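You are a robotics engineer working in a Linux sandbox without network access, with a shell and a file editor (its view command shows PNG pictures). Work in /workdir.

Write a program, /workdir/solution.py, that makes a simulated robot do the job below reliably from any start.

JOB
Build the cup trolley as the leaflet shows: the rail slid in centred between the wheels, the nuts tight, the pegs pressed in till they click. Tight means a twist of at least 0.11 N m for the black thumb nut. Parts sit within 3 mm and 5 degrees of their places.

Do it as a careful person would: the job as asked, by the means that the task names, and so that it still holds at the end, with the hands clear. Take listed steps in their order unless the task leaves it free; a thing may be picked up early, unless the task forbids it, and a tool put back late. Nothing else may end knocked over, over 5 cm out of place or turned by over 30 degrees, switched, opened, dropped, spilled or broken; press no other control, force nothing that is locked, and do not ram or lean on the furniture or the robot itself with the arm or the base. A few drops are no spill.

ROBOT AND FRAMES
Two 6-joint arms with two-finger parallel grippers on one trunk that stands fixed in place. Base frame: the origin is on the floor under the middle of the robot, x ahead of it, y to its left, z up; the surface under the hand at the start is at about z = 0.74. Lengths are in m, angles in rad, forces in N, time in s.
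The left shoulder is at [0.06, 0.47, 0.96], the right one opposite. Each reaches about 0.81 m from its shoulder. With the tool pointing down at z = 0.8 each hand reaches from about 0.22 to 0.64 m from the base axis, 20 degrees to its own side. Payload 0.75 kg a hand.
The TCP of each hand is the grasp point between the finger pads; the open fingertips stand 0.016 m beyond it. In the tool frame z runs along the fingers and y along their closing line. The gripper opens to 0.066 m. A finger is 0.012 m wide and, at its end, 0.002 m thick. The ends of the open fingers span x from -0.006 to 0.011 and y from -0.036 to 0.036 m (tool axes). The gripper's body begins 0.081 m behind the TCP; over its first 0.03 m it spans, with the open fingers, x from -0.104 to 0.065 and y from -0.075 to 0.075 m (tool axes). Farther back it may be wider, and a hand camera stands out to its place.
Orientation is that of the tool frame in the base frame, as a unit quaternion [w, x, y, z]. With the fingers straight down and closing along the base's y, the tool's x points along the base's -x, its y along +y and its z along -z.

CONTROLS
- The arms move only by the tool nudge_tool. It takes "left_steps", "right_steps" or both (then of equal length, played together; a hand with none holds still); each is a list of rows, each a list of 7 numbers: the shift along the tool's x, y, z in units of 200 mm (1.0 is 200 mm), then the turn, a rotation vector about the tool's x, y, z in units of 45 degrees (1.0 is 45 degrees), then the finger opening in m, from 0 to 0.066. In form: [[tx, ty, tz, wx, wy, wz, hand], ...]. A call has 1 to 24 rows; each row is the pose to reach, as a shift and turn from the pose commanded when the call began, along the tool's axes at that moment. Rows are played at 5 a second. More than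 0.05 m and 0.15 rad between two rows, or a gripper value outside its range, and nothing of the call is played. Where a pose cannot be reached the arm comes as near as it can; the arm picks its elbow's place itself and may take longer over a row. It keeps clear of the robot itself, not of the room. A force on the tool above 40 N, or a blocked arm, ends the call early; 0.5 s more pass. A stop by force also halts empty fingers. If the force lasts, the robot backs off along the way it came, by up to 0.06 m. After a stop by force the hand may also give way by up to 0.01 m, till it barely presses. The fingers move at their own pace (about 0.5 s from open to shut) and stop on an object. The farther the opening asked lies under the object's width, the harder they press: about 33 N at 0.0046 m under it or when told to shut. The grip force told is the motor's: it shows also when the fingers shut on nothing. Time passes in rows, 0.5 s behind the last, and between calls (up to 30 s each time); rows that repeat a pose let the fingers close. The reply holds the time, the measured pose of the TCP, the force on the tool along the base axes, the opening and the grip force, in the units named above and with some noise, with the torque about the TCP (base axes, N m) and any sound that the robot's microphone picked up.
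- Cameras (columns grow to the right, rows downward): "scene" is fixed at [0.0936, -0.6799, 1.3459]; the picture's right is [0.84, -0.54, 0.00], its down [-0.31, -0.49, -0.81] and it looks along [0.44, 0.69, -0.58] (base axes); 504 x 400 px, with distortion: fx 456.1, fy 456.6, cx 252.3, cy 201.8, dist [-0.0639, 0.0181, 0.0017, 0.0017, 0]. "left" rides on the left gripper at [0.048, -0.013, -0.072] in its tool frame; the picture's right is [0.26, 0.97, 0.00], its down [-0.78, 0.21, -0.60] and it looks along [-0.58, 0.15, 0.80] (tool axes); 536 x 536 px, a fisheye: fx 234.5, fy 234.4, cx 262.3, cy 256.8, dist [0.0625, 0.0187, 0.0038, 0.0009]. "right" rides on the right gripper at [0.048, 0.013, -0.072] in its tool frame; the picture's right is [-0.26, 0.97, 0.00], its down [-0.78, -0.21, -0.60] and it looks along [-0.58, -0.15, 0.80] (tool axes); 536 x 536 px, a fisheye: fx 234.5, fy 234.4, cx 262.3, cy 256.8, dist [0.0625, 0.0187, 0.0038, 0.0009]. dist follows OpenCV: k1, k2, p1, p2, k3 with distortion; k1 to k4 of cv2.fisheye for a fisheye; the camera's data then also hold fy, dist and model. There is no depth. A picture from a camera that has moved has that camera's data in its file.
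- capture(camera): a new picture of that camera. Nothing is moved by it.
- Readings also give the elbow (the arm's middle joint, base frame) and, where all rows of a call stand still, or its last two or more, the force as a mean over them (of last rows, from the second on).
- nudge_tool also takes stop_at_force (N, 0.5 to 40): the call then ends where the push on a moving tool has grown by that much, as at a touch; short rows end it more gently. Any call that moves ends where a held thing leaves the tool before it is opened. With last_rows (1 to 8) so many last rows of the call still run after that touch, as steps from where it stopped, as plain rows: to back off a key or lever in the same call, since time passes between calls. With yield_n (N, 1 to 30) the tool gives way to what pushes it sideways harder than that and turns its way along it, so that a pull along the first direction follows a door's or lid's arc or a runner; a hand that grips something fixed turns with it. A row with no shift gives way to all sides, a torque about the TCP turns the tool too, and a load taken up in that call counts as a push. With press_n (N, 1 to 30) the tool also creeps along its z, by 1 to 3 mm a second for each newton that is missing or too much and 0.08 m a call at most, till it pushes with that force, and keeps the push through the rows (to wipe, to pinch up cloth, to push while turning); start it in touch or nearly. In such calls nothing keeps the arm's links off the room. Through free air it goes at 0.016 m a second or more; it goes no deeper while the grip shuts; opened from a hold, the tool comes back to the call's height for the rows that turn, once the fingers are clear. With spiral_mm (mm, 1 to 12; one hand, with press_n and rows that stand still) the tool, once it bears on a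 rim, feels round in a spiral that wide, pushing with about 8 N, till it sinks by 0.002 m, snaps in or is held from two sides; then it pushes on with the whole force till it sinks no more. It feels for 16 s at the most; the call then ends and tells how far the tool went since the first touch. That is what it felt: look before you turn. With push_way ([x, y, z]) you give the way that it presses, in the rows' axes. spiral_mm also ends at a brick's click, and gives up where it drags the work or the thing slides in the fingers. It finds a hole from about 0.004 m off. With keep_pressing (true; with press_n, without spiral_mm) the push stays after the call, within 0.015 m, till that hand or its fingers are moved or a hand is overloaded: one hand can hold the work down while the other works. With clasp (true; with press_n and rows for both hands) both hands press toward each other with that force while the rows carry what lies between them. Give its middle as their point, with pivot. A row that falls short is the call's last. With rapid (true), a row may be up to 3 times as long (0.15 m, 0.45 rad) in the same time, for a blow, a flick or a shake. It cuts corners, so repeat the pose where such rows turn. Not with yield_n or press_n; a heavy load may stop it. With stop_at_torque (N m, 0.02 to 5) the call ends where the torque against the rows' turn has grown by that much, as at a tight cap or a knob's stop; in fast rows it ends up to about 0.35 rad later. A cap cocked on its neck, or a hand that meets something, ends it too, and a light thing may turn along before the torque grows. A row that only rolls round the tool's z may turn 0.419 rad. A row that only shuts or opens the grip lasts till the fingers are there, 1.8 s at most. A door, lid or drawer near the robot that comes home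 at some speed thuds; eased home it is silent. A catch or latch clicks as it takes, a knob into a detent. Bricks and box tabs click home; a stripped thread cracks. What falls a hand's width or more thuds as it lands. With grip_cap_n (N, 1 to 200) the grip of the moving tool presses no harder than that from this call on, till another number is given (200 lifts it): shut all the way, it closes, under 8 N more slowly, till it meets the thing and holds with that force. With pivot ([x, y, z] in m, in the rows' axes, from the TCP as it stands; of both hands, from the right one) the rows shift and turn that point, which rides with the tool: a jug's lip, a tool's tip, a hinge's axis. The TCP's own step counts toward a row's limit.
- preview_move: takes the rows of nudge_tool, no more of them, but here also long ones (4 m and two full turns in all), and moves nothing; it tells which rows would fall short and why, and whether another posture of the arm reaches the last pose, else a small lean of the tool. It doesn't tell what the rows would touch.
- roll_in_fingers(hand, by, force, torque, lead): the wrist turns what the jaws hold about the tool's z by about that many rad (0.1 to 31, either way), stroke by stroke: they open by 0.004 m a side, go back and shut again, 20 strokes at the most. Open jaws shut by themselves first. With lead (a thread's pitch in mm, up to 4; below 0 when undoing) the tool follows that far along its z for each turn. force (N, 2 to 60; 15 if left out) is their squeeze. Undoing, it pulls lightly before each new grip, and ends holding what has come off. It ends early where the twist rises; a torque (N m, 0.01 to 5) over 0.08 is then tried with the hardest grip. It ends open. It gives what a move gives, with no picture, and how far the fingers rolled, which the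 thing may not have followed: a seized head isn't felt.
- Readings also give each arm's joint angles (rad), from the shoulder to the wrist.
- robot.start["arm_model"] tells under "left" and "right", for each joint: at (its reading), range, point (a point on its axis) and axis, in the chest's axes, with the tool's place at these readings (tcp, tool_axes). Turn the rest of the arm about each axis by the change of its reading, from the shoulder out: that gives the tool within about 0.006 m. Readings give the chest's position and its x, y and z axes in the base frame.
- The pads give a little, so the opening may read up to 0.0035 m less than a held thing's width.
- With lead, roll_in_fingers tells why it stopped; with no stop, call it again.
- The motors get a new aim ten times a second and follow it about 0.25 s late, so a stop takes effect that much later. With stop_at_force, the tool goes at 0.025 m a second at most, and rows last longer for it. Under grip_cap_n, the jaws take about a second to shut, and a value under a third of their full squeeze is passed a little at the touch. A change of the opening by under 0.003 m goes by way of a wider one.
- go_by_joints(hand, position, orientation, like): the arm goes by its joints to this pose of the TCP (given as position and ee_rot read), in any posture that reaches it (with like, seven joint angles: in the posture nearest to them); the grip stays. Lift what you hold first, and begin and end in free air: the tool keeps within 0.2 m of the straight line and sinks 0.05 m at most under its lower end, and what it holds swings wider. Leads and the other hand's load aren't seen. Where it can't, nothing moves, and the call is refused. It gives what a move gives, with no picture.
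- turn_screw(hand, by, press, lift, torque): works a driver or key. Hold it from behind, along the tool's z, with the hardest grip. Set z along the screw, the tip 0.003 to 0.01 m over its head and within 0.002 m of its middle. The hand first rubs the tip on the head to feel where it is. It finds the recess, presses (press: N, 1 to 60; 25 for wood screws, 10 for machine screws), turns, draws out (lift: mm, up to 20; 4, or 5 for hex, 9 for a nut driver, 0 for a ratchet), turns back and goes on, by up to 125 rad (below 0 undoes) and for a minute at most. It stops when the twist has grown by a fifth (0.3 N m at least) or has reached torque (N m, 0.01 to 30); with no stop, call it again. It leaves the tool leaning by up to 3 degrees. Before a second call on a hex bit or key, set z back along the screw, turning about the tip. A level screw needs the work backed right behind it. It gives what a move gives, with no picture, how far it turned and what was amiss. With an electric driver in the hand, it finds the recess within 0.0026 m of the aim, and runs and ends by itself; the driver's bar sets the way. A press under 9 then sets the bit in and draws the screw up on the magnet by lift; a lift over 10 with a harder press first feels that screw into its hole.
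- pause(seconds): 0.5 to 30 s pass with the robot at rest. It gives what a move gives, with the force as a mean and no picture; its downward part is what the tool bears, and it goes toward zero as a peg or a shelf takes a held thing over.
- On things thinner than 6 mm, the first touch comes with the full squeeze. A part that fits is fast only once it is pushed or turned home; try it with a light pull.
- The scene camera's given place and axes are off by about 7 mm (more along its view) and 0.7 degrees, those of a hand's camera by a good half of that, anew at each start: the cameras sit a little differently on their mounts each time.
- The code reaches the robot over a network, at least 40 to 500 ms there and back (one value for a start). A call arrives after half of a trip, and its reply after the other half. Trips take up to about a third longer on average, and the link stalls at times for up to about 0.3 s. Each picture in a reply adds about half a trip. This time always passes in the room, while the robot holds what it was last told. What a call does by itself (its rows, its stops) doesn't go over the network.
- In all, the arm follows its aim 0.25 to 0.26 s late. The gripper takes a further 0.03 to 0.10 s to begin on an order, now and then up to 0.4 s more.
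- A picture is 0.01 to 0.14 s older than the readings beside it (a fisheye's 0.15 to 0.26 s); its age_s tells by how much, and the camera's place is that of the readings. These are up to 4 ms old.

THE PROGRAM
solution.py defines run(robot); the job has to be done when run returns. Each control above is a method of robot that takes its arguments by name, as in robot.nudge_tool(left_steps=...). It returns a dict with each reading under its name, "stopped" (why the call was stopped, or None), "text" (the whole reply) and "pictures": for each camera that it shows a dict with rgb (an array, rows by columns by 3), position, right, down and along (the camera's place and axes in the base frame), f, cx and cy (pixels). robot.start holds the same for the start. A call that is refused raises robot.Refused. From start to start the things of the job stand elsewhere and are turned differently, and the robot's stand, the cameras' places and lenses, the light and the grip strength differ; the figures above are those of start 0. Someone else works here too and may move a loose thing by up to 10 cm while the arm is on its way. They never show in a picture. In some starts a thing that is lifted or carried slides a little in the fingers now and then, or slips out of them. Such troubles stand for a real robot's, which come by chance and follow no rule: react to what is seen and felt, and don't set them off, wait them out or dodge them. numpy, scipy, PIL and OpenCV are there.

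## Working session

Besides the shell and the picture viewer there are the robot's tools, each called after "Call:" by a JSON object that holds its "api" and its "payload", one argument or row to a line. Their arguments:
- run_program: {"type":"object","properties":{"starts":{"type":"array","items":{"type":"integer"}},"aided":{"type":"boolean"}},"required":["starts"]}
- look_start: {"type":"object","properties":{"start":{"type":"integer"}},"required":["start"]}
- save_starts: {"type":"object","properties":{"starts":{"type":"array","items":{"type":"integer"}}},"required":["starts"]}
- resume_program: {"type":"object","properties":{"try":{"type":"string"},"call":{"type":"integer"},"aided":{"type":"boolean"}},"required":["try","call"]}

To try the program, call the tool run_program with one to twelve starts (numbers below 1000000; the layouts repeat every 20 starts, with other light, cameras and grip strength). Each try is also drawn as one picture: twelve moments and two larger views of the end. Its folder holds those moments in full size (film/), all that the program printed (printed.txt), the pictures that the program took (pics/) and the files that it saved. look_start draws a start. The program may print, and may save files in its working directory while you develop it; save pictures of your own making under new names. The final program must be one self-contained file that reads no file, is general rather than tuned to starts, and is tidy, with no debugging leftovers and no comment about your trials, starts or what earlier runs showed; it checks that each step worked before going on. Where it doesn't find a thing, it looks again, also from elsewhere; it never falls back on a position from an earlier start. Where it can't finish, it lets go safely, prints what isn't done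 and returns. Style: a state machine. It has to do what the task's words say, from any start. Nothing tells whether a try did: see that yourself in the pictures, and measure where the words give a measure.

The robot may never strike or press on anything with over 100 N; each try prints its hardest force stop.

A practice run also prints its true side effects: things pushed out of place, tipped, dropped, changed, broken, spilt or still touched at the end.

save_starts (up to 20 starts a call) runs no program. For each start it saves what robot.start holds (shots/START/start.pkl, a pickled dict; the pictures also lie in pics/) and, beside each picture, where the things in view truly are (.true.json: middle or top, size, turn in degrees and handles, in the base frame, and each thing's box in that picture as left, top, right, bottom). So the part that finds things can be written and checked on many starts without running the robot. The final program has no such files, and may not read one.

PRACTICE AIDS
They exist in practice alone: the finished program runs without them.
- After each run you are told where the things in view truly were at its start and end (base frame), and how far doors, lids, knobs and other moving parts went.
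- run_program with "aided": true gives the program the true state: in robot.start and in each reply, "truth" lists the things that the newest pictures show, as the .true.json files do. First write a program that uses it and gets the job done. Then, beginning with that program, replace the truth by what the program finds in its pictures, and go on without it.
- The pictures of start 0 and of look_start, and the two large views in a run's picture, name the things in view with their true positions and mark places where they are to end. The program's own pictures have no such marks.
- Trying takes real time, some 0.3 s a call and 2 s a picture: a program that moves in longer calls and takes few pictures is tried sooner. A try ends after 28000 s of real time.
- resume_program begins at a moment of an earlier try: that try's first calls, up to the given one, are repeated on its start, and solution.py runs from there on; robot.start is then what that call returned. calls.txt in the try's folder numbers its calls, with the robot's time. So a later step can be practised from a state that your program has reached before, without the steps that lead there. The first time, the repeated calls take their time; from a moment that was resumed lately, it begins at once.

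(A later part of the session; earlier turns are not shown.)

```bash
cd /workdir; cat src/geo.py src/kit.py src/kin.py
```

```text
import gc
from collections import namedtuple
from contextlib import suppress
from functools import partial

import cv2
import numpy as np
from scipy.linalg import block_diag
from scipy.spatial import cKDTree
from scipy.spatial.transform import Rotation

MM = 1e-3
DEG = np.pi / 180
UP = np.array([0.0, 0.0, 1.0])
TABLE = 0.74


# ---------------------------------------------------------------- geometry

def spin(v):
    return cv2.Rodrigues(np.asarray(v, float))[0]


def turn_of(R):
    return Rotation.from_matrix(R).as_rotvec()


def rot_z(a):
    c, s = np.cos(a), np.sin(a)
    return np.array([[c, -s, 0], [s, c, 0], [0, 0, 1]])


def rot_y(a):
    c, s = np.cos(a), np.sin(a)
    return np.array([[c, 0, s], [0, 1, 0], [-s, 0, c]])


def frame(p=(0, 0, 0), R=None):
    T = np.eye(4)
    T[:3, 3] = p
    if R is not None:
        T[:3, :3] = R
    return T


def moved(x):
    """The motion by a shift and a rotation vector."""
    return frame(x[:3], spin(x[3:]))


def nudged(T, x):
    """A pose shifted, and turned about its own origin, in its parent's axes."""
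    return frame(T[:3, 3] + x[:3], spin(x[3:]) @ T[:3, :3])


def gap(A, B):
    """The shift and turn that take pose A to pose B, in their parent's axes."""
    return np.r_[B[:3, 3] - A[:3, 3], turn_of(B[:3, :3] @ A[:3, :3].T)]


def raised(T, dz):
    return frame(T[:3, 3] + dz * UP, T[:3, :3])


def on_table(x, y, yaw=0.0):
    return frame((x, y, TABLE), rot_z(yaw))


def yaw_of(T):
    return np.arctan2(T[1, 0], T[0, 0])


def inv(T):
    return frame(-T[:3, :3].T @ T[:3, 3], T[:3, :3].T)


def apply(T, P):
    return np.asarray(P) @ T[:3, :3].T + T[:3, 3]


def norm(v):
    return np.linalg.norm(v, axis=-1)


def unit(v):
    return v / np.maximum(norm(v), 1e-12)[..., None]


def wrapped(a, period=2 * np.pi):
    return (a + period / 2) % period - period / 2


def ramp(x, a, b):
    return np.clip((x - a) / (b - a), 0, 1)


def segment(p, q, n):
    """Points along a straight edge, and its direction at each."""
    s = (np.arange(n)[:, None] + 0.5) / max(n, 1)
    return p + s * (q - p), np.tile(unit(q - p), (n, 1))


def between(p, d, low, high):
    """Where lines p + t d enter and leave a range."""
    d = np.where(np.abs(d) < 1e-9, 1e-9, d)
    a, b = (low - p) / d, (high - p) / d
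    return np.minimum(a, b), np.maximum(a, b)


# ---------------------------------------------------------------- solids

SKIN = 0.2 * MM


class Round:
    """A turned solid: (radius, height) pairs from the bottom up, and circles drawn on it, in mm."""

    def __init__(self, profile, rims=()):
        self.profile = np.array(profile, float).reshape(-1, 2) * MM
        self.rims = np.array(rims, float).reshape(-1, 2) * MM

    @staticmethod
    def ring(r, z, step):
        a = np.linspace(0, 2 * np.pi, max(12, int(2 * np.pi * r / step)), endpoint=False)
        out = np.c_[np.cos(a), np.sin(a), 0 * a]
        return r * out + z * UP, np.c_[-out[:, 1], out[:, 0], 0 * a], out

    def edges(self, eye, step):
        found = [self.ring(r, z, step)[:2] for r, z in self.rims]
        if not len(self.profile):
            return found
        chain = np.r_[[[0, self.profile[0, 1]]], self.profile, [[0, self.profile[-1, 1]]]]
        way = unit(np.diff(chain, axis=0))
        for k, (r, z) in enumerate(self.profile):
            P, T, out = self.ring(r, z, step)
            front = [np.sum((w[1] * out - w[0] * UP) * (eye - P), 1) > 0 for w in way[k:k + 2]]
            found.append((P[front[0] != front[1]], T[front[0] != front[1]]))
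        for (r0, z0), (r1, z1) in zip(self.profile, self.profile[1:]):
            c = (r0 + (r1 - r0) * (eye[2] - z0) / max(z1 - z0, 1e-9)) / max(norm(eye[:2]), 1e-9)
            n = int(np.hypot(r1 - r0, z1 - z0) / step)
            if abs(c) < 1 and n:
                for a in np.arctan2(eye[1], eye[0]) + np.array([1, -1]) * np.arccos(c):
                    out = np.array([np.cos(a), np.sin(a), 0])
                    found.append(segment(r0 * out + z0 * UP, r1 * out + z1 * UP, n))
        return found

    def hides(self, P, D, skin):
        hit = np.zeros(len(P), bool)
        nearest = -np.sum(P[:, :2] * D[:, :2], 1) / np.maximum(np.sum(D[:, :2] ** 2, 1), 1e-12)
        for (r0, z0), (r1, z1) in zip(self.profile, self.profile[1:]):
            if z1 - z0 < 2 * SKIN:
                continue
            t0, t1 = between(P[:, 2], D[:, 2], z0 + SKIN, z1 - SKIN)
            t0, t1 = np.maximum(t0, 0), np.minimum(t1, 1)
            for t in (t0, t1, np.clip(nearest, t0, np.maximum(t0, t1))):
                r = r0 + (r1 - r0) * ramp(P[:, 2] + t * D[:, 2], z0, z1)
                hit |= (t0 < t1) & (norm(P[:, :2] + t[:, None] * D[:, :2]) < r - skin)
        return hit

    def distance(self, P):
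        """How far points lie beside or above the solid."""
        near = np.full(P.shape[:-1], np.inf)
        for (r0, z0), (r1, z1) in zip(self.profile, self.profile[1:]):
            near = np.minimum(near, np.maximum(norm(P[..., :2]) - max(r0, r1), P[..., 2] - z1))
        return near


class Slab:
    """A plate with rounded corners, in mm."""

    def __init__(self, length, width, corner, bottom, top):
        self.half = np.array([length, width]) * MM / 2
        self.corner, self.z = corner * MM, (bottom * MM, top * MM)

    def edges(self, eye, step):
        inner = self.half - self.corner
        P, out = [], []
        for k, (sx, sy) in enumerate(((1, 1), (-1, 1), (-1, -1), (1, -1))):
            n = int(self.corner * np.pi / 2 / step)
            a = (k + (np.arange(n) + 0.5) / max(n, 1)) * np.pi / 2
            arc = np.c_[np.cos(a), np.sin(a)]
            side = np.array([-np.sin(k * np.pi / 2), np.cos(k * np.pi / 2)])
            p, q = inner * (sx, sy), inner * ((-sx, sy) if k % 2 == 0 else (sx, -sy))
            line = segment(p, q, int(norm(q - p) / step))[0]
            P += [p + self.corner * arc, line + self.corner * side]
            out += [arc, np.tile(side, (len(line), 1))]
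        P, out = np.vstack(P), np.vstack(out)
        front = np.sum(out * (eye[:2] - P), 1) > 0
        T = np.c_[-out[:, 1], out[:, 0], 0 * front]
        found = []
        for z, face in ((self.z[0], eye[2] < self.z[0]), (self.z[1], eye[2] > self.z[1])):
            keep = front != face
            found.append((np.c_[P[keep], np.full(keep.sum(), z)], T[keep]))
        return found

    def hides(self, P, D, skin):
        hit = np.zeros(len(P), bool)
        for cut in ((self.corner * 0.6, 0), (0, self.corner * 0.6)):
            high = np.r_[self.half - cut - skin, self.z[1] - SKIN]
            low = np.r_[cut - self.half + skin, self.z[0] + SKIN]
            t0, t1 = between(P, D, low, high)
            hit |= np.maximum(t0.max(1), 0) < np.minimum(t1.min(1), 1)
        return hit

    def distance(self, P):
        """How far points lie beside or above the solid."""
        beside = np.abs(P[..., :2]) - self.half
        return np.maximum(norm(np.maximum(beside, 0)) + np.minimum(beside.max(-1), 0), P[..., 2] - self.z[1])


class Shape:
    """Solids, each at its own place."""

    def __init__(self, *solids):
        self.solids = [s if isinstance(s, tuple) else (s, np.eye(4)) for s in solids]

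    def joined(self, other, place):
        return Shape(*self.solids, *[(s, place @ T) for s, T in other.solids])

    def hides(self, P, eye, skin=SKIN):
        hit = np.zeros(len(P), bool)
        for solid, T in self.solids:
            hit |= solid.hides(apply(inv(T), P), (eye - P) @ T[:3, :3], skin)
        return hit

    def distance(self, P):
        return np.min([solid.distance(apply(inv(T), P)) for solid, T in self.solids], 0)

    def contour(self, eye, step):
        """The edges that an eye sees, as points and tangents."""
        found = [(apply(T, P), D @ T[:3, :3].T) for solid, T in self.solids
                 for P, D in solid.edges(apply(inv(T), eye), step)]
        P, D = (np.vstack([edge[k] for edge in found]) for k in (0, 1))
        keep = ~self.hides(P, eye)
        return P[keep], D[keep]
from geo import *


# ---------------------------------------------------------------- the kit, in mm

STUDS = MM * np.array([(56, 26, 0), (56, -26, 0), (-56, 26, 0), (-56, -26, 0)])
PEG_HOLES = MM * np.array([(0, 41, 0), (35.5, -20.5, 0), (-35.5, -20.5, 0)])
PEG_ROW = MM * np.array([-32, 0, 32])
AXLE = Round([(4.94, 11.2), (4.94, 36.3), (4.24, 37)])
THREAD = Round([(2.93, 37), (2.93, 54.9), (2.08, 55.75)])
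SHAPES = {
    "plate": Shape(Slab(150.05, 84.04, 8.56, 4.25, 11.2), *[(solid, frame(p)) for p in STUDS for solid in (AXLE, THREAD)]),
    "spacer": Shape(Round([(8.45, 0), (8.45, 8.3)], [(5.3, 8.3), (8.45, 8.3)])),
    "wheel": Shape(Round([(13.3, 1.35), (18, 6.3), (18, 9.7), (13.3, 14.65)]),
                   Round([(10.8, 14.65), (10.8, 15.75)], [(5.43, 15.75)])),
    "rail": Shape(Slab(219.9, 18.95, 0, 0, 20.15)),
    "deck": Shape(Slab(150.5, 102, 9.4, 2, 10.8), Round([(19.8, 10.8), (19.8, 22.7), (18.8, 23.7)]),
                  *[(Round([], [(3.5, 10.8)]), frame(p)) for p in STUDS],
                  *[(Round([], [(3.3, 10.8)]), frame(p)) for p in PEG_HOLES]),
    "nut": Shape(Round([(8.87, 2.3), (9.87, 3.3), (9.87, 12.4), (8.87, 13.4)], [(3.2, 13.4)])),
    "pad": Shape(Round([(27.8, 0), (27.8, 16.65)])),
    "holder": Shape(Slab(98.6, 38.9, 4.2, 0, 14.4)),
    "peg": Shape(Round([(5.78, 14.2), (5.78, 60.2), (4.2, 62.2)], [(4.2, 62.2)])),
    "spacer top": Shape(Round([], [(5.3, 8.3), (8.45, 8.3)]))}
COUNT = {"plate": 1, "spacer": 4, "wheel": 4, "rail": 1, "deck": 1, "nut": 4, "pad": 1, "holder": 1, "peg": 3}
SEAT = {"spacer": 12, "wheel": 21, "rail": 19, "deck": 38, "nut": 50, "pad": 50, "peg": 36}
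RINGS = ("spacer", "wheel", "nut", "pad")
ROUND = RINGS + ("peg",)


def rail_profile(step=0.4 * MM):
    """The edges of the rail's end face, four V slots round a bore, as points and tangents about its middle."""
    side = MM * np.array([(-9.8, 10), (-5.2, 10), (-2, 7.3), (-2, 6), (2, 6), (2, 7.3), (5.2, 10), (9.8, 10)])
    corners = [np.c_[side, np.zeros(len(side))] @ rot_z(k * np.pi / 2) for k in range(4)]
    edges = [segment(p, q, int(norm(q - p) / step)) for Q in corners for p, q in zip(Q, Q[1:])]
    return [np.vstack([edge[k] for edge in edges + [Round.ring(2.1 * MM, 0, step)]])[:, ::-1] for k in (0, 1)]
from det import *


# ---------------------------------------------------------------- arm geometry

UPPER_ARM, FOREARM, HAND = np.array([0.05955, 0, 0.3]), 0.3, 0.1998
DOWN = np.diag([-1.0, 1.0, -1.0])
LIMITS = DEG * np.array([(-170, -100, 24, -170, 5, -170), (170, 68.3, 170, 170, 120, 170)])


def shoulder(hand):
    return np.array([0.06, 0.47 * SIDE[hand], 0.96])


def forward(hand, q):
    """The tool's pose for waist, shoulder, elbow, forearm roll, wrist pitch and twist."""
    waist = rot_z(q[0])
    fore = waist @ rot_y(q[1] + q[2])
    R = fore @ rot_z(q[3]) @ rot_y(q[4]) @ rot_z(q[5])
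    return frame(shoulder(hand) + waist @ rot_y(q[1]) @ UPPER_ARM + fore[:, 2] * FOREARM + R[:, 2] * HAND, R)


def wrist(hand, T):
    return T[:3, 3] - T[:3, 2] * HAND - shoulder(hand)


def inverse(hand, T):
    """The joint angles for a pose of the tool, or for the nearest one that the arm reaches."""
    w, upper, lean = wrist(hand, T), norm(UPPER_ARM), np.arctan2(UPPER_ARM[0], UPPER_ARM[2])
    bend = np.arccos(np.clip((w @ w - upper ** 2 - FOREARM ** 2) / (2 * upper * FOREARM), -1, 1))
    lift = np.arctan2(norm(w[:2]), w[2]) - np.arctan2(FOREARM * np.sin(bend), upper + FOREARM * np.cos(bend))
    waist = np.arctan2(w[1], w[0])
    M = (rot_z(waist) @ rot_y(lift + bend)).T @ T[:3, :3]
    return np.array([waist, lift - lean, bend + lean, np.arctan2(M[1, 2], M[0, 2]),
                     np.arccos(np.clip(M[2, 2], -1, 1)), np.arctan2(M[2, 1], -M[2, 0])])


def jacobian(hand, q):
    T = forward(hand, q)
    return np.array([gap(T, forward(hand, q + d)) for d in 1e-6 * np.eye(6)]).T / 1e-6


def pointing(p, heading, tilt=0.0):
    """A pose with the fingers down, or tilted from there toward a heading."""
    return frame(p, rot_z(heading) @ rot_y(-tilt) @ DOWN)


def bearing(hand, p):
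    d = np.asarray(p)[:2] - shoulder(hand)[:2]
    return np.arctan2(d[1], d[0])


class Calibration:
    """How an arm's true joints and camera differ from what it reads."""

    def __init__(self, hand):
        self.hand, self.mount = hand, nominal_mount(hand)
        self.errors, self.slip = np.zeros(8), np.zeros(6)

    def prior(self):
        middle = (0.42, 0.15 * SIDE[self.hand], 0.85)
        q = inverse(self.hand, pointing(middle, bearing(self.hand, middle)))
        J = jacobian(self.hand, q)[:3] @ self.effects(q)
        spread = np.array([2.0, 2.0, 2.0, 3.0, 3.0, 2.2, 0.4, 0.8]) * DEG
        return np.linalg.inv(np.diag(spread ** -2) + J.T @ J / (5 * MM) ** 2)

    def effects(self, q):
        """Joint changes per error: six offsets, and the sag of shoulder and elbow under their load."""
        fore = np.sin(q[1] + q[2])
        sag = np.zeros((6, 2))
        sag[1, 0], sag[2, 1] = np.sin(q[1] + 0.2) + 0.6 * fore - 1.2, fore - 1
        return np.c_[np.eye(6), sag]

    def tool(self, q, slip=None):
        """The true pose of the tool at a reading of the joints."""
        return nudged(forward(self.hand, q + self.effects(q) @ self.errors), self.slip if slip is None else slip)

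    def reading(self, T):
        """What the joints read when the tool is truly at a pose."""
        q = inverse(self.hand, nudged(T, -self.slip))
        return q - self.effects(q) @ self.errors
```

```bash
cd /workdir; cat src/cam.py src/det.py
```

```text
from kit import *


# ---------------------------------------------------------------- pictures

SIDE = {"left": 1, "right": -1}
OPEN = 0.066

FINGER_EDGES = MM * np.array([
    [[-0.60, -0.07, 15.64], [-25.41, 6.70, -53.14]], [[9.10, 0.09, 15.52], [-0.60, -0.07, 15.64]],
    [[9.12, 2.57, 14.94], [18.41, 22.00, -31.09]], [[2.95, 1.86, -1.55], [-16.00, 6.98, -54.48]],
    [[2.94, 2.08, -3.18], [11.09, 6.18, -44.78]], [[-18.08, 7.64, -59.06], [-18.10, 7.64, -70.94]]])
FINGER_HULLS = [
    MM * np.array([[-0.6, 0, 15.6], [9.1, 0, 15.6], [9.1, 2.6, 15], [-0.6, 2.6, 15], [20, 25, -38.5],
                   [20, 4.7, -38.5], [-25.4, 6.7, -53], [-25.4, 9, -53], [-23, 7.5, -59], [20, 25, -59]]),
    MM * np.array([[x, y, z] for y in (5.5, 25) for x, z in (
        (20, -38.5), (24.5, -41), (27.5, -45.5), (27.5, -52), (20.5, -71), (-18, -71))])]
SLIDE_HULL = MM * np.array([[x, y, z] for x in (-40, 21) for y in (-60, 60) for z in (-71, -85)])


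def both_fingers(P, opening):
    return [(P + [0, opening / 2, 0]) * [1, s, 1] for s in (-1, 1)]


def nominal_mount(hand):
    """Where a hand's camera is meant to sit in the tool frame."""
    s = -SIDE[hand]
    axes = [[-0.2566 * s, -0.7766, -0.5755], [0.9665, -0.2062 * s, -0.1526 * s], [0, -0.5954, 0.8034]]
    return frame([0.0485, 0.0129 * s, -0.0722], Rotation.from_matrix(axes).as_matrix())


class View:
    """A hand camera's picture, with its fisheye lens and its pose."""

    def __init__(self, picture):
        self.rgb = np.asarray(picture["rgb"])[..., :3].astype(np.float32)
        self.focal = np.array([picture["f"], picture.get("fy", picture["f"])])
        self.centre = np.array([picture["cx"], picture["cy"]])
        self.dist = np.array(picture["dist"], float)
        axes = np.array([picture["right"], picture["down"], picture["along"]]).T
        self.pose = frame(picture["position"], Rotation.from_matrix(axes).as_matrix())
        smooth = cv2.GaussianBlur(self.rgb, (0, 0), 0.6)
        self.slope = [cv2.Scharr(smooth, cv2.CV_32F, *d) / 32 for d in ((1, 0), (0, 1))]
        self.clear = np.ones(self.rgb.shape[:2], np.uint8)

    def lens(self, C):
        """Pixels of points given in the camera's frame."""
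        k, r = self.dist, np.maximum(np.hypot(C[..., 0], C[..., 1]), 1e-12)
        a = np.arctan2(r, C[..., 2])
        b = np.minimum(a * a, 2.5)
        scale = a * (1 + b * (k[0] + b * (k[1] + b * (k[2] + b * k[3])))) / r
        return C[..., :2] * scale[..., None] * self.focal + self.centre

    def pixels(self, P):
        return self.lens(apply(inv(self.pose), P))

    def project(self, seen, P, T):
        """Pixels and normals of edge points, whose frame the camera sees at a given pose."""
        px = self.lens(apply(seen, P))
        along = unit(self.lens(apply(seen, P + 1e-4 * T)) - px)
        return px, np.c_[-along[:, 1], along[:, 0]]

    def pull(self, P, normal):
        """How far pixels move along their normals when points move along the base axes."""
        px = self.pixels(P)
        return np.stack([np.sum((self.pixels(P + d) - px) * normal, 1) for d in 1e-5 * np.eye(3)], 1) / 1e-5

    @staticmethod
    def sample(image, px):
        shape, flat = np.shape(px)[:-1], np.asarray(px, np.float32).reshape(-1, 2)
        padded = np.r_[flat, np.zeros((256 - len(flat) % 256, 2), np.float32)]
        out = cv2.remap(image, padded.reshape(-1, 256, 2), None, cv2.INTER_LINEAR)
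        return out.reshape((-1,) + image.shape[2:])[:len(flat)].reshape(shape + image.shape[2:])

    def shows(self, px):
        return self.sample(self.clear, px) > 0

    def contrast(self, px, normal):
        """How fast the colour changes across an edge."""
        g = self.sample(self.slope[0], px) * normal[..., :1] + self.sample(self.slope[1], px) * normal[..., 1:]
        return np.sqrt(np.mean(g * g, -1))

    def edge_offsets(self, px, normal, reach):
        """How far along its normal each point finds an edge, and how strong that is."""
        s = np.arange(-reach - 0.5, reach + 0.51, 0.5)
        c = self.contrast(px[:, None] + s[:, None] * normal[:, None], normal[:, None])
        peak = (c[:, 1:-1] >= c[:, :-2]) & (c[:, 1:-1] >= c[:, 2:])
        k = 1 + np.argmax(peak * c[:, 1:-1] * np.exp(-(s[1:-1] / reach) ** 2), 1)
        a, b, d = (c[np.arange(len(c)), k + i] for i in (-1, 0, 1))
        return s[k] + np.clip(0.25 * (a - d) / np.minimum(a - 2 * b + d, -1e-6), -0.5, 0.5), b * peak.any(1)

    def on_edges(self, px, normal):
        """How well each point lies on an edge, from 0 to 1."""
        offset, strength = self.edge_offsets(px, normal, 2)
        return ramp(strength, 1.5, 4) * ramp(np.abs(offset), 1.4, 0.7)

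    def mask_hand(self, mount, opening):
        """Marks which pixels look past the hand."""
        clear = np.zeros(self.rgb.shape[:2], np.uint8)
        cv2.circle(clear, tuple(int(c) for c in self.centre), 293, 1, -1)
        for hull in [h for piece in FINGER_HULLS for h in both_fingers(piece, opening)] + [SLIDE_HULL]:
            C = apply(inv(mount), hull)
            C[:, 2] = np.maximum(C[:, 2], MM)
            C = unit(C[cv2.convexHull((C[:, :2] / C[:, 2:]).astype(np.float32), returnPoints=False)[:, 0]])
            rim = np.vstack([segment(p, q, 40)[0] for p, q in zip(C, np.roll(C, -1, 0))])
            cv2.fillPoly(clear, [np.round(self.lens(rim)).astype(np.int32)], 0)
        self.clear = cv2.erode(clear, cv2.getStructuringElement(cv2.MORPH_ELLIPSE, (7, 7)), borderValue=0)

    def unmask(self, p, radius):
        """Marks a ball that stands before the fingers as seen."""
        size = self.focal[0] * radius / norm(p - self.pose[:3, 3])
        cv2.circle(self.clear, tuple(int(round(c)) for c in self.pixels(p)), int(size) + 3, 1, -1)

    def strike_out(self, px):
        """Takes the edges at some pixels out of the picture."""
        keep = np.ones(self.clear.shape, np.float32)
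        for p in np.round(px).astype(int).tolist():
            cv2.circle(keep, p, 2, 0, -1)
        self.slope = [slope * keep[..., None] for slope in self.slope]


def fit_mount(views, nominal):
    """The camera's true place on the hand: of several fits to the outlines of the open fingers, the one that suits both."""
    lines = [segment(p + 0.05 * (q - p), q - 0.15 * (q - p), 6 + int(norm(q - p) / (3 * MM)))
             for edges in both_fingers(FINGER_EDGES, OPEN) for p, q in edges]
    P, T = (np.vstack([line[k] for line in lines]) for k in (0, 1))
    prior = np.diag(1 / np.array([2 * MM, 2 * MM, 4.7 * MM] + [0.25 * DEG] * 3) ** 2)

    def project(x):
        return views[0].project(inv(nominal @ moved(x)), P, T)

    def refined(x):
        for reach in (9, 7, 5, 4, 3, 2, 2, 2):
            px, normal = project(x)
            J = np.array([np.sum((project(x + d)[0] - px) * normal, 1) for d in 1e-5 * np.eye(6)]).T / 1e-5
            H, b = prior.copy(), -prior @ x
            for view in views:
                offset, strength = view.edge_offsets(px, normal, reach)
                w = 3 * np.minimum(strength / 8, 1) ** 2 / (1 + (4 * offset / reach) ** 2) / len(views)
                H, b = H + J.T @ (w[:, None] * J), b + J.T @ (w * offset)
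            x = x + np.linalg.solve(H, b)
        return x

    def support(x):
        return np.mean([view.on_edges(*project(x)) for view in views], 0).reshape(2, -1).mean(1).min()

    def contrasts(shifts):
        px, normal = views[0].lens(apply(inv(nominal), P) - shifts[:, None]), project(np.zeros(6))[1]
        return sum(np.sqrt(view.contrast(px, normal)).sum(1) for view in views)

    side = np.arange(-12, 12.1, 0.75)
    shifts = MM * np.stack(np.meshgrid(side, side, 2 * side), -1).reshape(-1, 3)
    scores, starts = np.concatenate([contrasts(some) for some in np.array_split(shifts, 30)]), [np.zeros(6)]
    for _ in range(12):
        starts.append(np.r_[shifts[scores.argmax()], 0, 0, 0])
        scores[norm(shifts - starts[-1][:3]) < 3 * MM] = 0
    return nominal @ moved(max(map(refined, starts), key=support))
from cam import *


# ---------------------------------------------------------------- finding parts by colour

BENCH = np.array([(0.16, -0.60), (0.80, 0.52)])
CELL = 2 * MM
LOOKS = {  # outline in mm, height of its widest face in mm, turns to try
    "nut": ((19.5, 19.5), 13, 0), "spacer": ((17, 17), 9, 0), "wheel": ((36, 36), 9, 0), "pad": ((56, 56), 16, 0),
    "deck": ((150, 102), 9, 24), "plate": ((150, 84), 9, 24), "rail": ((220, 20), 16, 48), "holder": ((100, 38), 13, 24)}


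def bench_grid(low=BENCH[0], high=BENCH[1], cell=CELL):
    return np.dstack(np.meshgrid(*[np.arange(a, b, cell) for a, b in zip(low, high)], indexing="ij"))


def at_height(xy, z):
    return np.concatenate([xy, np.full(xy.shape[:-1] + (1,), TABLE + z)], -1)


def colours(view):
    """Per pixel: lightness, warmth and yellowness, each measured from the bare table's."""
    L = np.log(cv2.GaussianBlur(view.rgb, (0, 0), 0.7) + 12)
    F = np.dstack([L[..., 1], L[..., 0] - L[..., 2], L[..., 1] - (L[..., 0] + L[..., 2]) / 2])
    px = view.pixels(at_height(bench_grid((0.28, -0.36), (0.62, 0.34), 8 * MM), 0))
    table = view.sample(F, px[view.shows(px)])
    base = np.median(table, 0)
    for _ in range(3):
        like = np.all(np.abs(table - base) < (0.8, 0.06, 0.025), 1)
        base = np.median(table[like], 0) if like.sum() > 20 else base
    small, clear = F[2::4, 2::4], view.clear[2::4, 2::4] > 0
    bare = (clear & np.all(np.abs(small - base) < (0.45, 0.05, 0.02), -1)).astype(np.float32)
    local = (cv2.GaussianBlur(small * bare[..., None], (0, 0), 9) + 0.01 * base) / (
        cv2.GaussianBlur(bare, (0, 0), 9)[..., None] + 0.01)
    return F - cv2.resize(local.astype(np.float32), F.shape[1::-1])


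def classes(colour):
    """How much colours look like each of the materials on the table."""
    light, warm, yellow = np.moveaxis(colour, -1, 0)
    return dict(
        table=ramp(np.abs(warm + 0.005), 0.085, 0.045) * ramp(light, -1.2, -0.8),
        tape=ramp(yellow, 0.04, 0.1),
        grey=ramp(warm, -0.04, -0.09) * ramp(warm, -0.55, -0.4),
        dark=ramp(light, -0.22, -0.48) * ramp(warm, -0.02, -0.08) * ramp(warm, -0.55, -0.4),
        dim=ramp(light, 0.1, -0.3),
        light=ramp(light, -0.15, 0.1),
        blue=ramp(warm, -0.3, -0.5),
        wood=ramp(warm, 0.1, 0.25) * ramp(yellow, 0.12, 0.07) * ramp(yellow, -0.1, -0.04),
        yellow=ramp(warm, 0.2, 0.35) * ramp(yellow, 0.06, 0.12))


def band(size, yaw, inner, outer, cell):
    """A kernel over what lies between two margins round an outline (mm)."""
    step = cell / MM
    n = int(((max(size) if yaw is None else np.hypot(*size)) / 2 + outer) / step) + 1
    g = np.dstack(np.meshgrid(*[np.arange(-n, n + 1) * step] * 2, indexing="ij"))
    d = norm(g) - size[0] / 2 if yaw is None else np.max(np.abs(g @ rot_z(yaw)[:2, :2]) - np.array(size) / 2, -1)
    k = ramp(d, inner - step / 2, inner + step / 2) * ramp(d, outer + step / 2, outer - step / 2)
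    return (k / k.sum()).astype(np.float32)


class Plan:
    """A view's colours laid out as maps of level planes over the table."""

    def __init__(self, view, low=BENCH[0], high=BENCH[1]):
        self.view, self.xy, self.levels = view, bench_grid(low, high), {}

    def level(self, mm):
        if mm not in self.levels:
            view = self.view
            C = apply(inv(view.pose), at_height(self.xy, mm * MM)).astype(np.float32)
            px = view.lens(C)
            sharp = np.sum(C * C, -1) < 0.8 * (view.pose[2, 3] - TABLE)
            self.levels[mm] = dict(classes(view.sample(view.colours, px)), seen=1.0 * (view.shows(px) & sharp))
        return self.levels[mm]

    def tests(self, kind):
        """What a kind of part shows within and round its outline: (map, inner margin, outer margin)."""
        low, top = self.level(0), self.level(LOOKS[kind][1])
        bare = np.max([np.maximum(m["table"], m["tape"]) for m in (low, top)], 0)
        if kind == "nut":
            return [(top["dark"], -6, -2), (bare, 2.5, 7)]
        if kind == "spacer":
            return [(top["grey"] * (1 - 0.8 * top["dark"]), -3, -1), (bare, 3, 7)]
        if kind == "wheel":
            return [(top["grey"], -12, -4), (top["light"], -6, -2), (bare, 3, 7)]
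        if kind == "pad":
            return [(top["wood"], -99, -2), (1 - top["wood"] * low["wood"], 2, 8), (bare, 3, 8)]
        if kind == "deck":
            return [(top["blue"], -99, -2), (top["blue"], -10, -2), (1 - top["blue"] * low["blue"], 2, 8)]
        if kind == "plate":
            body = np.maximum(top["grey"] * (0.6 + 0.4 * top["dim"]), top["dark"])
            return [(body, -99, -2), (body, -8, -2), (bare, 3, 9)]
        if kind == "rail":
            return [(top["grey"] * (1 - 0.6 * top["dark"]), -99, -2), (bare, 2, 9)]
        return [(np.maximum(top["wood"], 0.9 * top["yellow"]), -99, -2), (bare, 3, 9)]

    def find(self, kind, least):
        """Places where a kind of part shows, as (score, pose), the best first."""
        size, height, turns = LOOKS[kind]
        skip = 2 if turns else 1

        def thinned(image):
            return cv2.blur(image.astype(np.float32), (2 * skip - 1,) * 2)[::skip, ::skip]

        seen = self.level(height)["seen"]
        tests = [(thinned(values * seen), inner, outer) for values, inner, outer in self.tests(kind)]
        seen, xy = thinned(seen), self.xy[::skip, ::skip]
        yaws = np.arange(turns) * np.pi / turns if turns else [None]
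        scores = np.ones((len(yaws),) + seen.shape, np.float32)
        for score, yaw in zip(scores, yaws):
            for values, inner, outer in tests:
                k = band(size, yaw, inner, outer, CELL * skip)
                mean, part = (cv2.filter2D(m, -1, k, borderType=cv2.BORDER_CONSTANT) for m in (values, seen))
                score *= mean / np.maximum(part, 0.7)
                if score.max() < 0.8 * least:
                    break
        score, found = scores.max(0), []
        while score.max() > least and len(found) < 12:
            at = np.unravel_index(score.argmax(), score.shape)
            away = norm(xy - xy[at])
            w = np.maximum(score - 0.85 * score[at], 0) * (away < 6 * MM * skip)
            x, y = np.tensordot(w, xy, 2) / w.sum()
            found.append((float(score[at]), on_table(x, y, yaws[scores[:, at[0], at[1]].argmax()] or 0.0)))
            score[away < 0.9 * max(size) * MM] = 0
        return found
```

```bash
cd /workdir; cat src/world.py src/survey.py
```

```text
from kin import *


# ---------------------------------------------------------------- what is known of the table

SLIP = np.array([0.7 * MM] * 3 + [0.15 * DEG] * 3)
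LOOSE = np.array([0.03, 0.03, 0.3])


class Part:
    """A thing of the kit, or several that are joined."""

    def __init__(self, kind, pose):
        self.kind, self.pose, self.shape = kind, pose, SHAPES[kind]
        self.joined = []
        self.radius = 0.125 if kind in ("plate", "deck", "rail") else 0.06 if kind in ("holder", "peg") else 0.03

    @property
    def xy(self):
        return self.pose[:2, 3]

    def join(self, kind, place):
        self.joined.append((kind, place))
        self.shape = self.shape.joined(SHAPES[kind], place)

    def take_off(self, kind):
        """Takes the last joined part of a kind off again; gives its place."""
        joined, self.joined, self.shape = self.joined, [], SHAPES[self.kind]
        last = joined.pop(max(k for k, (other, _) in enumerate(joined) if other == kind))
        for other in joined:
            self.join(*other)
        return last[1]

    def has(self, kind):
        """The places of the joined parts of a kind."""
        return [place for other, place in self.joined if other == kind]

    def turn_round(self):
        """Names the other end of a long part its front."""
        half, joined = frame(R=rot_z(np.pi)), self.joined
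        self.pose, self.joined, self.shape = self.pose @ half, [], SHAPES[self.kind]
        for kind, place in joined:
            self.join(kind, half @ place)

    def state(self):
        return np.r_[self.xy, yaw_of(self.pose)]

    def distance(self, P):
        return self.shape.distance(apply(inv(self.pose), P))

    def covers(self, mark, view):
        """Whether a mark of a view lies on this part."""
        eye, spot = apply(inv(self.pose), [view.pose[:3, 3], mark.pose()[:3, 3] + mark.P[0, 2] * UP])
        return self.shape.hides((eye + (spot - eye) * eye[2] / (eye[2] - spot[2]))[None], eye, -3 * MM)[0]


class Outline:
    """The edge points of a part that a view shows."""

    def __init__(self, view, part, others=(), spacing=2.5):
        self.view, self.part = view, part
        eye = view.pose[:3, 3]
        step = spacing * norm(part.pose[:3, 3] - eye) / view.focal[0]
        P, T = part.shape.contour(apply(inv(part.pose), eye), step)
        W = apply(part.pose, P)
        keep = view.shows(view.pixels(W))
        for other in others:
            if other is not part and keep.any() and self.may_hide(other, W[keep], eye):
                back = inv(other.pose)
                keep[keep] = ~other.shape.hides(apply(back, W[keep]), apply(back, eye), -0.5 * MM)
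        self.P, self.T = P[keep], T[keep]

    @staticmethod
    def may_hide(other, W, eye):
        return norm(np.cross(unit(W - eye), other.pose[:3, 3] - eye)).min() < other.radius + 0.01

    def project(self):
        return self.view.project(inv(self.view.pose) @ self.part.pose, self.P, self.T)

    def measure(self, reach):
        """World points, their normals in the picture, the edges' offsets from them, and weights."""
        px, normal = self.project()
        offset, strength = self.view.edge_offsets(px, normal, reach)
        w = 4 * ramp(strength, 1.5, 9) / (1 + (3 * offset / reach) ** 2) ** 2 * min(1, np.sqrt(30 / len(px)))
        return apply(self.part.pose, self.P), normal, offset, w

    def search(self, shift, turn):
        """The part's pose, within a level shift and turn, that puts most points on edges; before it, its score."""
        view, pose, best = self.view, self.part.pose, (-1, None)
        side = np.linspace(-shift, shift, 21)
        shifts = np.stack(np.meshgrid(side, side, [0]), -1).reshape(-1, 1, 3)
        every = slice(None, None, 1 + len(self.P) // 120)
        for a in np.linspace(-turn, turn, 1 + 2 * int(turn / DEG)):
            seen = inv(view.pose) @ pose @ frame(R=rot_z(a))
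            normal = view.project(seen, self.P[every], self.T[every])[1]
            px = view.lens(apply(seen, self.P[every]) + shifts @ view.pose[:3, :3])
            score = np.mean(np.sqrt(np.minimum(view.contrast(px, normal), 10)) * view.shows(px), 1)
            if score.max() > best[0]:
                best = (score.max(), nudged(pose, np.r_[shifts[score.argmax(), 0], 0, 0, a]))
        return best

    def support(self):
        """The share of the points that lie on an edge."""
        return float(np.mean(self.view.on_edges(*self.project()))) if len(self.P) >= 8 else 0.0


def fit_alone(views, part, others, pivot, spread, reaches):
    """Fits one part's whole pose to views; spread tells, in a frame on the part, how far it may have moved."""
    axes = block_diag(pivot[:3, :3], pivot[:3, :3])
    known = axes @ np.diag(np.asarray(spread, float) ** -2) @ axes.T
    start, fixed = pivot, inv(pivot) @ part.pose
    for reach in reaches:
        H, b = known, -known @ gap(start, pivot)
        for outline in [Outline(view, part, others) for view in views]:
            if len(outline.P) >= 8:
                W, normal, offset, w = outline.measure(reach)
                g = outline.view.pull(W, normal)
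                J = np.c_[g, np.cross(W - pivot[:3, 3], g)]
                H, b = H + J.T @ (w[:, None] * J), b + J.T @ (w * offset)
        pivot = nudged(pivot, np.linalg.solve(H, b))
        part.pose = pivot @ fixed
    return np.mean([Outline(view, part, others).support() for view in views])


def find_rail_end(view, face):
    """How far along the rail its end face lies from a pose; before it, how much that place stands out in a view."""
    (P, T), seen = rail_profile(), inv(view.pose) @ face
    px, normal = view.project(seen, P, T)
    along, across = (view.lens(apply(seen, P + 1e-4 * way)) - px for way in (np.eye(3)[0], T))
    weights = norm(across) * np.abs(np.sum(normal * unit(along), 1))
    shifts = MM * np.stack(np.meshgrid(np.arange(-30, 30, 0.2), np.linspace(-1.5, 1.5, 7), [0]), -1).reshape(-1, 1, 3)
    px = view.lens(apply(seen, P + shifts))
    scores = (np.log1p(view.contrast(px, normal)) * view.shows(px)) @ weights / weights.sum()
    return scores.max() - np.median(scores), shifts[scores.argmax(), 0, 0]


class Mark:
    """Where a view's colours showed a part."""

    def __init__(self, view, kind, score, pose):
        self.view, self.kind, self.score, self.part = view, kind, score, None
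        size, height, turns = LOOKS[kind]
        self.P = MM * np.array([(x * size[0] / 3, 0, height) for x in ((-1, 1) if turns else (0,))])
        self.rays = unit(apply(inv(view.pose) @ pose, self.P))

    def pose(self):
        """The part's place by the view's present pose."""
        eye, D = self.view.pose[:3, 3], self.rays @ self.view.pose[:3, :3].T
        W = eye + D * ((TABLE + self.P[0, 2] - eye[2]) / D[:, 2:])
        return on_table(*W.mean(0)[:2], np.arctan2(*(W[-1] - W[0])[1::-1]))

    def measure(self, reach):
        W, px = apply(self.part.pose, self.P), self.view.lens(self.rays)
        miss = min((px[::way] - self.view.pixels(W) for way in (1, -1)), key=np.linalg.norm)
        w = (0.1 if len(W) > 1 else 1.0) / (1 + (norm(miss) / reach) ** 2)
        return np.repeat(W, 2, 0), np.tile(np.eye(2), (len(W), 1)), miss.ravel(), np.repeat(w, 2)


class World:
    """The parts on the table and both arms' errors, estimated together from the pictures."""

    def __init__(self):
        self.arms = {hand: Calibration(hand) for hand in SIDE}
        self.parts = []
        self.cov = block_diag(*[arm.prior() for arm in self.arms.values()])
        self.mean, self.fitted = self.state(), None

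    def state(self):
        return np.concatenate([arm.errors for arm in self.arms.values()] + [part.state() for part in self.parts])

    def slot(self, part):
        return 16 + 3 * self.parts.index(part) + np.arange(3)

    def of_kind(self, kind):
        return [part for part in self.parts if part.kind == kind]

    def add(self, part, spread=LOOSE):
        """Puts a part on the map at its present pose, or anew if it is there already."""
        if part in self.parts:
            self.remove(part)
        self.parts.append(part)
        self.mean, self.cov = np.r_[self.mean, part.state()], block_diag(self.cov, np.diag(np.square(spread)))
        return part

    def remove(self, part):
        keep = np.delete(np.arange(len(self.mean)), self.slot(part))
        self.mean, self.cov = self.mean[keep], self.cov[np.ix_(keep, keep)]
        self.parts.remove(part)

    def locate(self, view):
        arm = self.arms[view.hand]
        view.tool = arm.tool(view.q, view.slip)
        view.pose = view.tool @ arm.mount

    def solve(self, views, clues, reaches):
        """Fits arms, parts and the views' own small errors to marks or outlines."""
        n, known = len(self.mean), np.linalg.inv(self.cov)
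        prior = block_diag(known, *[np.diag(SLIP ** -2)] * len(views))
        joints = [jacobian(v.hand, v.q) @ self.arms[v.hand].effects(v.q) for v in views]
        for reach in reaches:
            drift = self.state() - self.mean
            drift[18::3] = wrapped(drift[18::3])
            H, b = prior.copy(), -prior @ np.concatenate([drift] + [view.slip for view in views])
            for clue in clues:
                view, part, k = clue.view, clue.part, views.index(clue.view)
                W, normal, offset, w = clue.measure(reach)
                g = view.pull(W, normal)
                by_tool = -np.c_[g, np.cross(W - view.tool[:3, 3], g)]
                J = np.c_[by_tool @ joints[k], g[:, :2], np.cross(W - part.pose[:3, 3], g)[:, 2], by_tool]
                at = np.r_[8 * list(SIDE).index(view.hand) + np.arange(8), self.slot(part), n + 6 * k + np.arange(6)]
                H[np.ix_(at, at)] += J.T @ (w[:, None] * J)
                b[at] += J.T @ (w * offset)
            x = np.linalg.solve(H, b)
            for arm, step in zip(self.arms.values(), x[:16].reshape(2, 8)):
                arm.errors = arm.errors + step
            for part, step in zip(self.parts, x[16:n].reshape(-1, 3)):
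                part.pose = nudged(part.pose, np.r_[step[:2], 0, 0, 0, step[2]])
            for view, step in zip(views, x[n:].reshape(-1, 6)):
                view.slip = view.slip + step
                self.locate(view)
            self.fitted = H

    def commit(self):
        """Takes the last fit as what is known from now on."""
        n = len(self.mean)
        wander = np.r_[np.full(16, 0.01 * DEG), np.tile([0.05 * MM, 0.05 * MM, 0.03 * DEG], len(self.parts))]
        self.mean, self.cov = self.state(), np.linalg.inv(self.fitted)[:n, :n] + np.diag(wander ** 2)

    def outlines(self, view, held=()):
        """The outlines of all parts that a view shows well enough."""
        eye = view.pose[:3, 3]
        near = [part for part in self.parts if norm(part.pose[:3, 3] - eye) < 0.45]
        found = [Outline(view, part, self.parts + list(held)) for part in near]
        return [outline for outline in found if len(outline.P) >= 8]
from world import *


# ---------------------------------------------------------------- the first look round

SURE, LIKELY = 0.8, 0.62


def pair_up(world, marks, search, gate):
    """Gives each mark the part that it shows, after the common shift that explains most marks."""
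    places = [mark.pose()[:2, 3] for mark in marks]
    offers = [(k, part, part.xy - places[k]) for k, mark in enumerate(marks) for part in world.of_kind(mark.kind)
              if norm(part.xy - places[k]) < search + 3 * gate]
    best, chosen = -1, {}
    for anchor, _, shift in [o for o in offers if norm(o[2]) < search] + [(None, None, np.zeros(2))]:
        pairs, worth = {}, -(norm(shift) / max(search, MM)) ** 2 / 2
        for k, part, d in sorted(offers, key=lambda o: norm(o[2] - shift)):
            slack = gate * (2.5 if LOOKS[part.kind][2] else 1)
            slack += 0 if anchor is None else 0.08 * norm(places[k] - places[anchor])
            if norm(d - shift) < slack and k not in pairs and part not in pairs.values():
                pairs[k] = part
                worth += marks[k].score ** 3 * (1 - (norm(d - shift) / slack) ** 2 / 2)
        if worth > best:
            best, chosen = worth, pairs
    for k, mark in enumerate(marks):
        mark.part = chosen.get(k)


def map_marks(world, views, search):
    """Puts on the map whatever the views' colours show, one view after the other."""
    def fit(reaches):
        world.solve(views, [mark for view in views for mark in view.marks if mark.part], reaches)

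    def adopt(view):
        for mark in view.marks:
            if mark.part is None and mark.score > SURE:
                mark.part = world.add(Part(mark.kind, mark.pose()), 3 * LOOSE)

    for view in views:
        for mark in view.marks:
            mark.part = None
    for view in views:
        pair_up(world, [mark for mark in view.marks if mark.score > SURE - 0.1], search, 0.009)
        fit((20, 10, 5))
        pair_up(world, view.marks, 0, 0.009)
        adopt(view)
        fit((5, 3))
    for _ in range(2):
        for part in world.parts[::-1]:
            twins = [other for other in world.of_kind(part.kind) if other is not part]
            if any(norm(other.xy - part.xy) < 0.8 * MM * LOOKS[part.kind][0][1] for other in twins):
                world.remove(part)
        for view in views:
            pair_up(world, view.marks, 0, 0.009)
        fit((4, 3, 2))


def tape_line(views):
    """The yellow tape that marks off the other kit, as y at x = 0.45 and its slope."""
    xy = bench_grid((0.25, 0.2), (0.68, 0.6))
    seen, tape = np.zeros((2,) + xy.shape[:2])
    for view in views:
        px = view.pixels(at_height(xy, 0))
        seen += view.shows(px)
        tape += view.shows(px) * classes(view.sample(view.colours, px))["tape"]
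    tape = cv2.blur(tape / np.maximum(seen, 1), (5, 1))
    lines = []
    for slope in np.arange(-0.3, 0.31, 0.02):
        steps = np.round(slope * (xy[:, 0, 0] - 0.45) / CELL).astype(int)
        along = np.mean([np.roll(row, -step) for row, step in zip(tape, steps)], 0)
        lines.append((along.max(), xy[0, along.argmax(), 1], slope))
    strength, y, slope = max(lines)
    return (y, slope) if strength > 0.25 else (BENCH[1, 1], 0.0)


class Ground:
    """Where the table was seen bare, and how high what stands elsewhere may be."""

    def __init__(self, views):
        self.xy = bench_grid()
        votes = np.zeros(self.xy.shape[:2])
        for view in views:
            px = view.pixels(at_height(self.xy, 0))
            look = classes(view.sample(view.colours, px))
            near = norm(at_height(self.xy, 0) - view.pose[:3, 3]) < 0.55
            votes = np.maximum(votes, view.shows(px) * near * np.maximum(look["table"], look["tape"]))
        self.bare = cv2.medianBlur((votes > 0.6).astype(np.uint8), 3)
        self.tape = tape_line(views)

    def cells(self, image, xy):
        at = np.clip(np.round((xy - BENCH[0]) / CELL).astype(int), 0, np.array(image.shape) - 1)
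        return image[at[..., 0], at[..., 1]]

    def bare_round(self, part):
        """The share of bare table round a part."""
        P = at_height(bench_grid(part.xy - 0.13, part.xy + 0.13, 3 * MM), 0)
        return self.cells(self.bare, P[np.abs(part.distance(P) - 10 * MM) < 4 * MM][:, :2]).mean()

    def raise_walls(self, parts):
        """What is neither bare table nor a part, far back or beyond the tape, is taken to stand tall."""
        covered = np.min([part.distance(at_height(self.xy, 0)) for part in parts], 0) < 8 * MM
        self.table = cv2.morphologyEx(self.bare | covered, cv2.MORPH_CLOSE, np.ones((7, 7), np.uint8))
        self.inside = CELL * cv2.distanceTransform(np.uint8(self.table * (self.ours(self.xy) > 0)), cv2.DIST_L2, 5)
        before = self.table[np.abs(self.xy[:, 0, 0] - 0.42) < 0.14].mean(0) > 0.6
        back = (self.table == 0) & (self.xy[..., 0] > 0.56) & (self.ours(self.xy) > -0.1) & (before | (self.xy[..., 1] > 0))
        run = np.zeros(back.shape, np.float32)
        for k in range(1, len(run)):
            run[k] = back[k] * (run[k - 1] + CELL)
        walls = np.maximum(np.minimum(2.5 * run, 0.22), 0.07 * (self.table == 0) * (self.ours(self.xy) < 0))
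        self.walls = cv2.dilate(walls.astype(np.float32), np.ones((3, 11), np.uint8))

    def distance(self, P):
        """How far points lie over the leaflet and the other kit."""
        walls = self.cells(self.walls, P[..., :2])
        return np.where(walls > 0, P[..., 2] - TABLE - walls, np.inf)

    def ours(self, xy):
        """How far points lie on this side of the tape."""
        return self.tape[0] + self.tape[1] * (xy[..., 0] - 0.45) - xy[..., 1]


def worth(part, views, outlines, known, misses):
    """How sure it is that a part is what it seems: by colour, or by its outline if it was known; less where a close look missed it."""
    scores = sorted(mark.score for view in views for mark in view.marks if mark.part is part)[::-1] + [0, 0]
    support = sorted(outline.support() for outline in outlines if outline.part is part)[::-1] + [0, 0]
    by_colour = (0.7 * scores[0] + 0.3 * scores[1]) * (0.5 + 0.3 * support[0] + 0.2 * support[1])
    missed = sum(miss.kind == part.kind and norm(miss.xy - part.xy) < 0.015 for miss in misses)
    return max(by_colour, 0.75 * support[1] * (part in known)) * 0.8 ** missed


def sift(world, worths, wanted, trolley):
    """Keeps the surest parts of each kind, and none that lies within a larger one."""
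    kept = []
    for kind in ("plate", "deck", "rail", "holder", "pad", "wheel", "nut", "spacer"):
        for part in sorted(world.of_kind(kind), key=worths.get, reverse=True):
            part.worth = worths[part]  # dev
            if part in trolley or (worths[part] > 0.5 and sum(other.kind == kind for other in kept) < wanted[kind]
                                   and all(other.distance(part.pose[:3, 3]) > 4 * MM for other in kept)):
                kept.append(part)
            else:
                world.remove(part)


def find_pegs(world, views, count):
    """Puts on the map the pegs that stand in the holder."""
    pegs = [Part("peg", holder.pose @ frame((x, 0, 0))) for holder in world.of_kind("holder") for x in PEG_ROW]
    support = {peg: max(outline.support() * ramp(len(outline.P), 10, 35) for outline in (Outline(view, peg, pegs) for view in views))
               for peg in pegs}
    for peg in sorted(pegs, key=support.get, reverse=True)[:count]:
        print(f"   peg {support[peg]:.2f}")  # dev
        if support[peg] > 0.4:
            world.add(peg, (2 * MM, 2 * MM, 0.1))


def survey(world, views, wanted, trolley, misses):
    """Finds the loose parts, the trolley if it is begun, and the arms' errors in views from above; gives the ground."""
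    for part in world.of_kind("peg"):
        world.remove(part)
    known = world.parts[:]
    for part in known:
        world.add(part, (5 * MM, 5 * MM, 5 * DEG))
    for view in views:
        view.marks = [mark for mark in view.marks if not any(part.covers(mark, view) for part in trolley)]
    map_marks(world, views, 0.01 if known else 0.07)
    ground = Ground(views)
    for part in world.parts[:]:
        if part not in known and (ground.ours(part.xy) < -0.13 or ground.bare_round(part) < 0.6):
            world.remove(part)
    for reaches in ((5, 4, 3), (3, 2, 2), (2, 2)):
        outlines = [outline for view in views for outline in world.outlines(view)]
        marks = [mark for view in views for mark in view.marks if mark.part in world.parts]
        world.solve(views, outlines + marks, reaches)
        if reaches[0] == 3:
            worths = {part: worth(part, views, outlines, known, misses) for part in world.parts}
            sift(world, {part: worths[part] * (0.8 if ground.ours(part.xy) < -15 * MM else 1) for part in worths}, wanted, trolley)
    world.commit()
    ground.raise_walls(world.parts)
    find_pegs(world, views, wanted["peg"])
    return ground


def likeness(view, part):
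    """Whether a view shows a part's own colour within its outline, from 0 to 1."""
    P = Outline(view, part).P
    if len(P) < 8:
        return 0.0
    middle = (0, 0, P[:, 2].mean())
    look = classes(view.sample(view.colours, view.pixels(apply(part.pose, middle + 0.82 * (P - middle)))))
    own = {"nut": "dark", "pad": "wood", "deck": "blue", "peg": "yellow"}.get(part.kind)
    return ramp(np.mean(look[own] if own else look["grey"] * (1 - 0.8 * look["dark"])), 0.1, 0.4)


def hunt(views, part, others):
    """Finds where a part that fell has come to rest, by edges that the other parts don't explain; gives the support."""
    for view in views:
        view.colours = colours(view)
        view.strike_out(np.vstack([view.pixels(apply(other.pose, Outline(view, other, others, 1).P)) for other in others]))
    far, turn = (0.096, 0) if part.kind in ROUND else (0.024, 10 * DEG)
    leans = [(0, 0)] if part.kind in ROUND else [(0, 0), (0, 0.1), (0, -0.1)] + [(0.2, 0), (-0.2, 0)] * (part.kind == "deck")
    offers, fits, R = [], [], rot_z(yaw_of(part.pose))
    for xy in bench_grid(part.xy - far, part.xy + far + MM, 0.024).reshape(-1, 2):
        near = min(other.distance(at_height(xy, 0)) for other in others) < part.radius
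        for height in np.arange(0, 0.051, 0.0125)[:5 if near else 1]:
            for lean in leans[:None if height else 1]:
                part.pose = frame(at_height(xy, height), R @ spin((*lean, 0)))
                for outline in [Outline(view, part) for view in views[:2]]:
                    if len(outline.P) > 15:
                        score, pose = outline.search(12 * MM, turn)
                        offers.append((score * (0.5 + likeness(outline.view, Part(part.kind, pose))), pose))
    for _, pose in sorted(offers, key=lambda offer: -offer[0])[:25]:
        part.pose = pose
        fit_alone(views, part, others, pose, np.repeat((6 * MM, 10 * DEG), 3), (9, 7, 5, 4, 3, 3, 2, 2))
        fits.append((np.mean([Outline(view, part).support() * likeness(view, part) for view in views]) * part.pose[2, 2], part.pose))
    support, part.pose = max(fits, key=lambda fit: fit[0], default=(0, part.pose))
    return support
```

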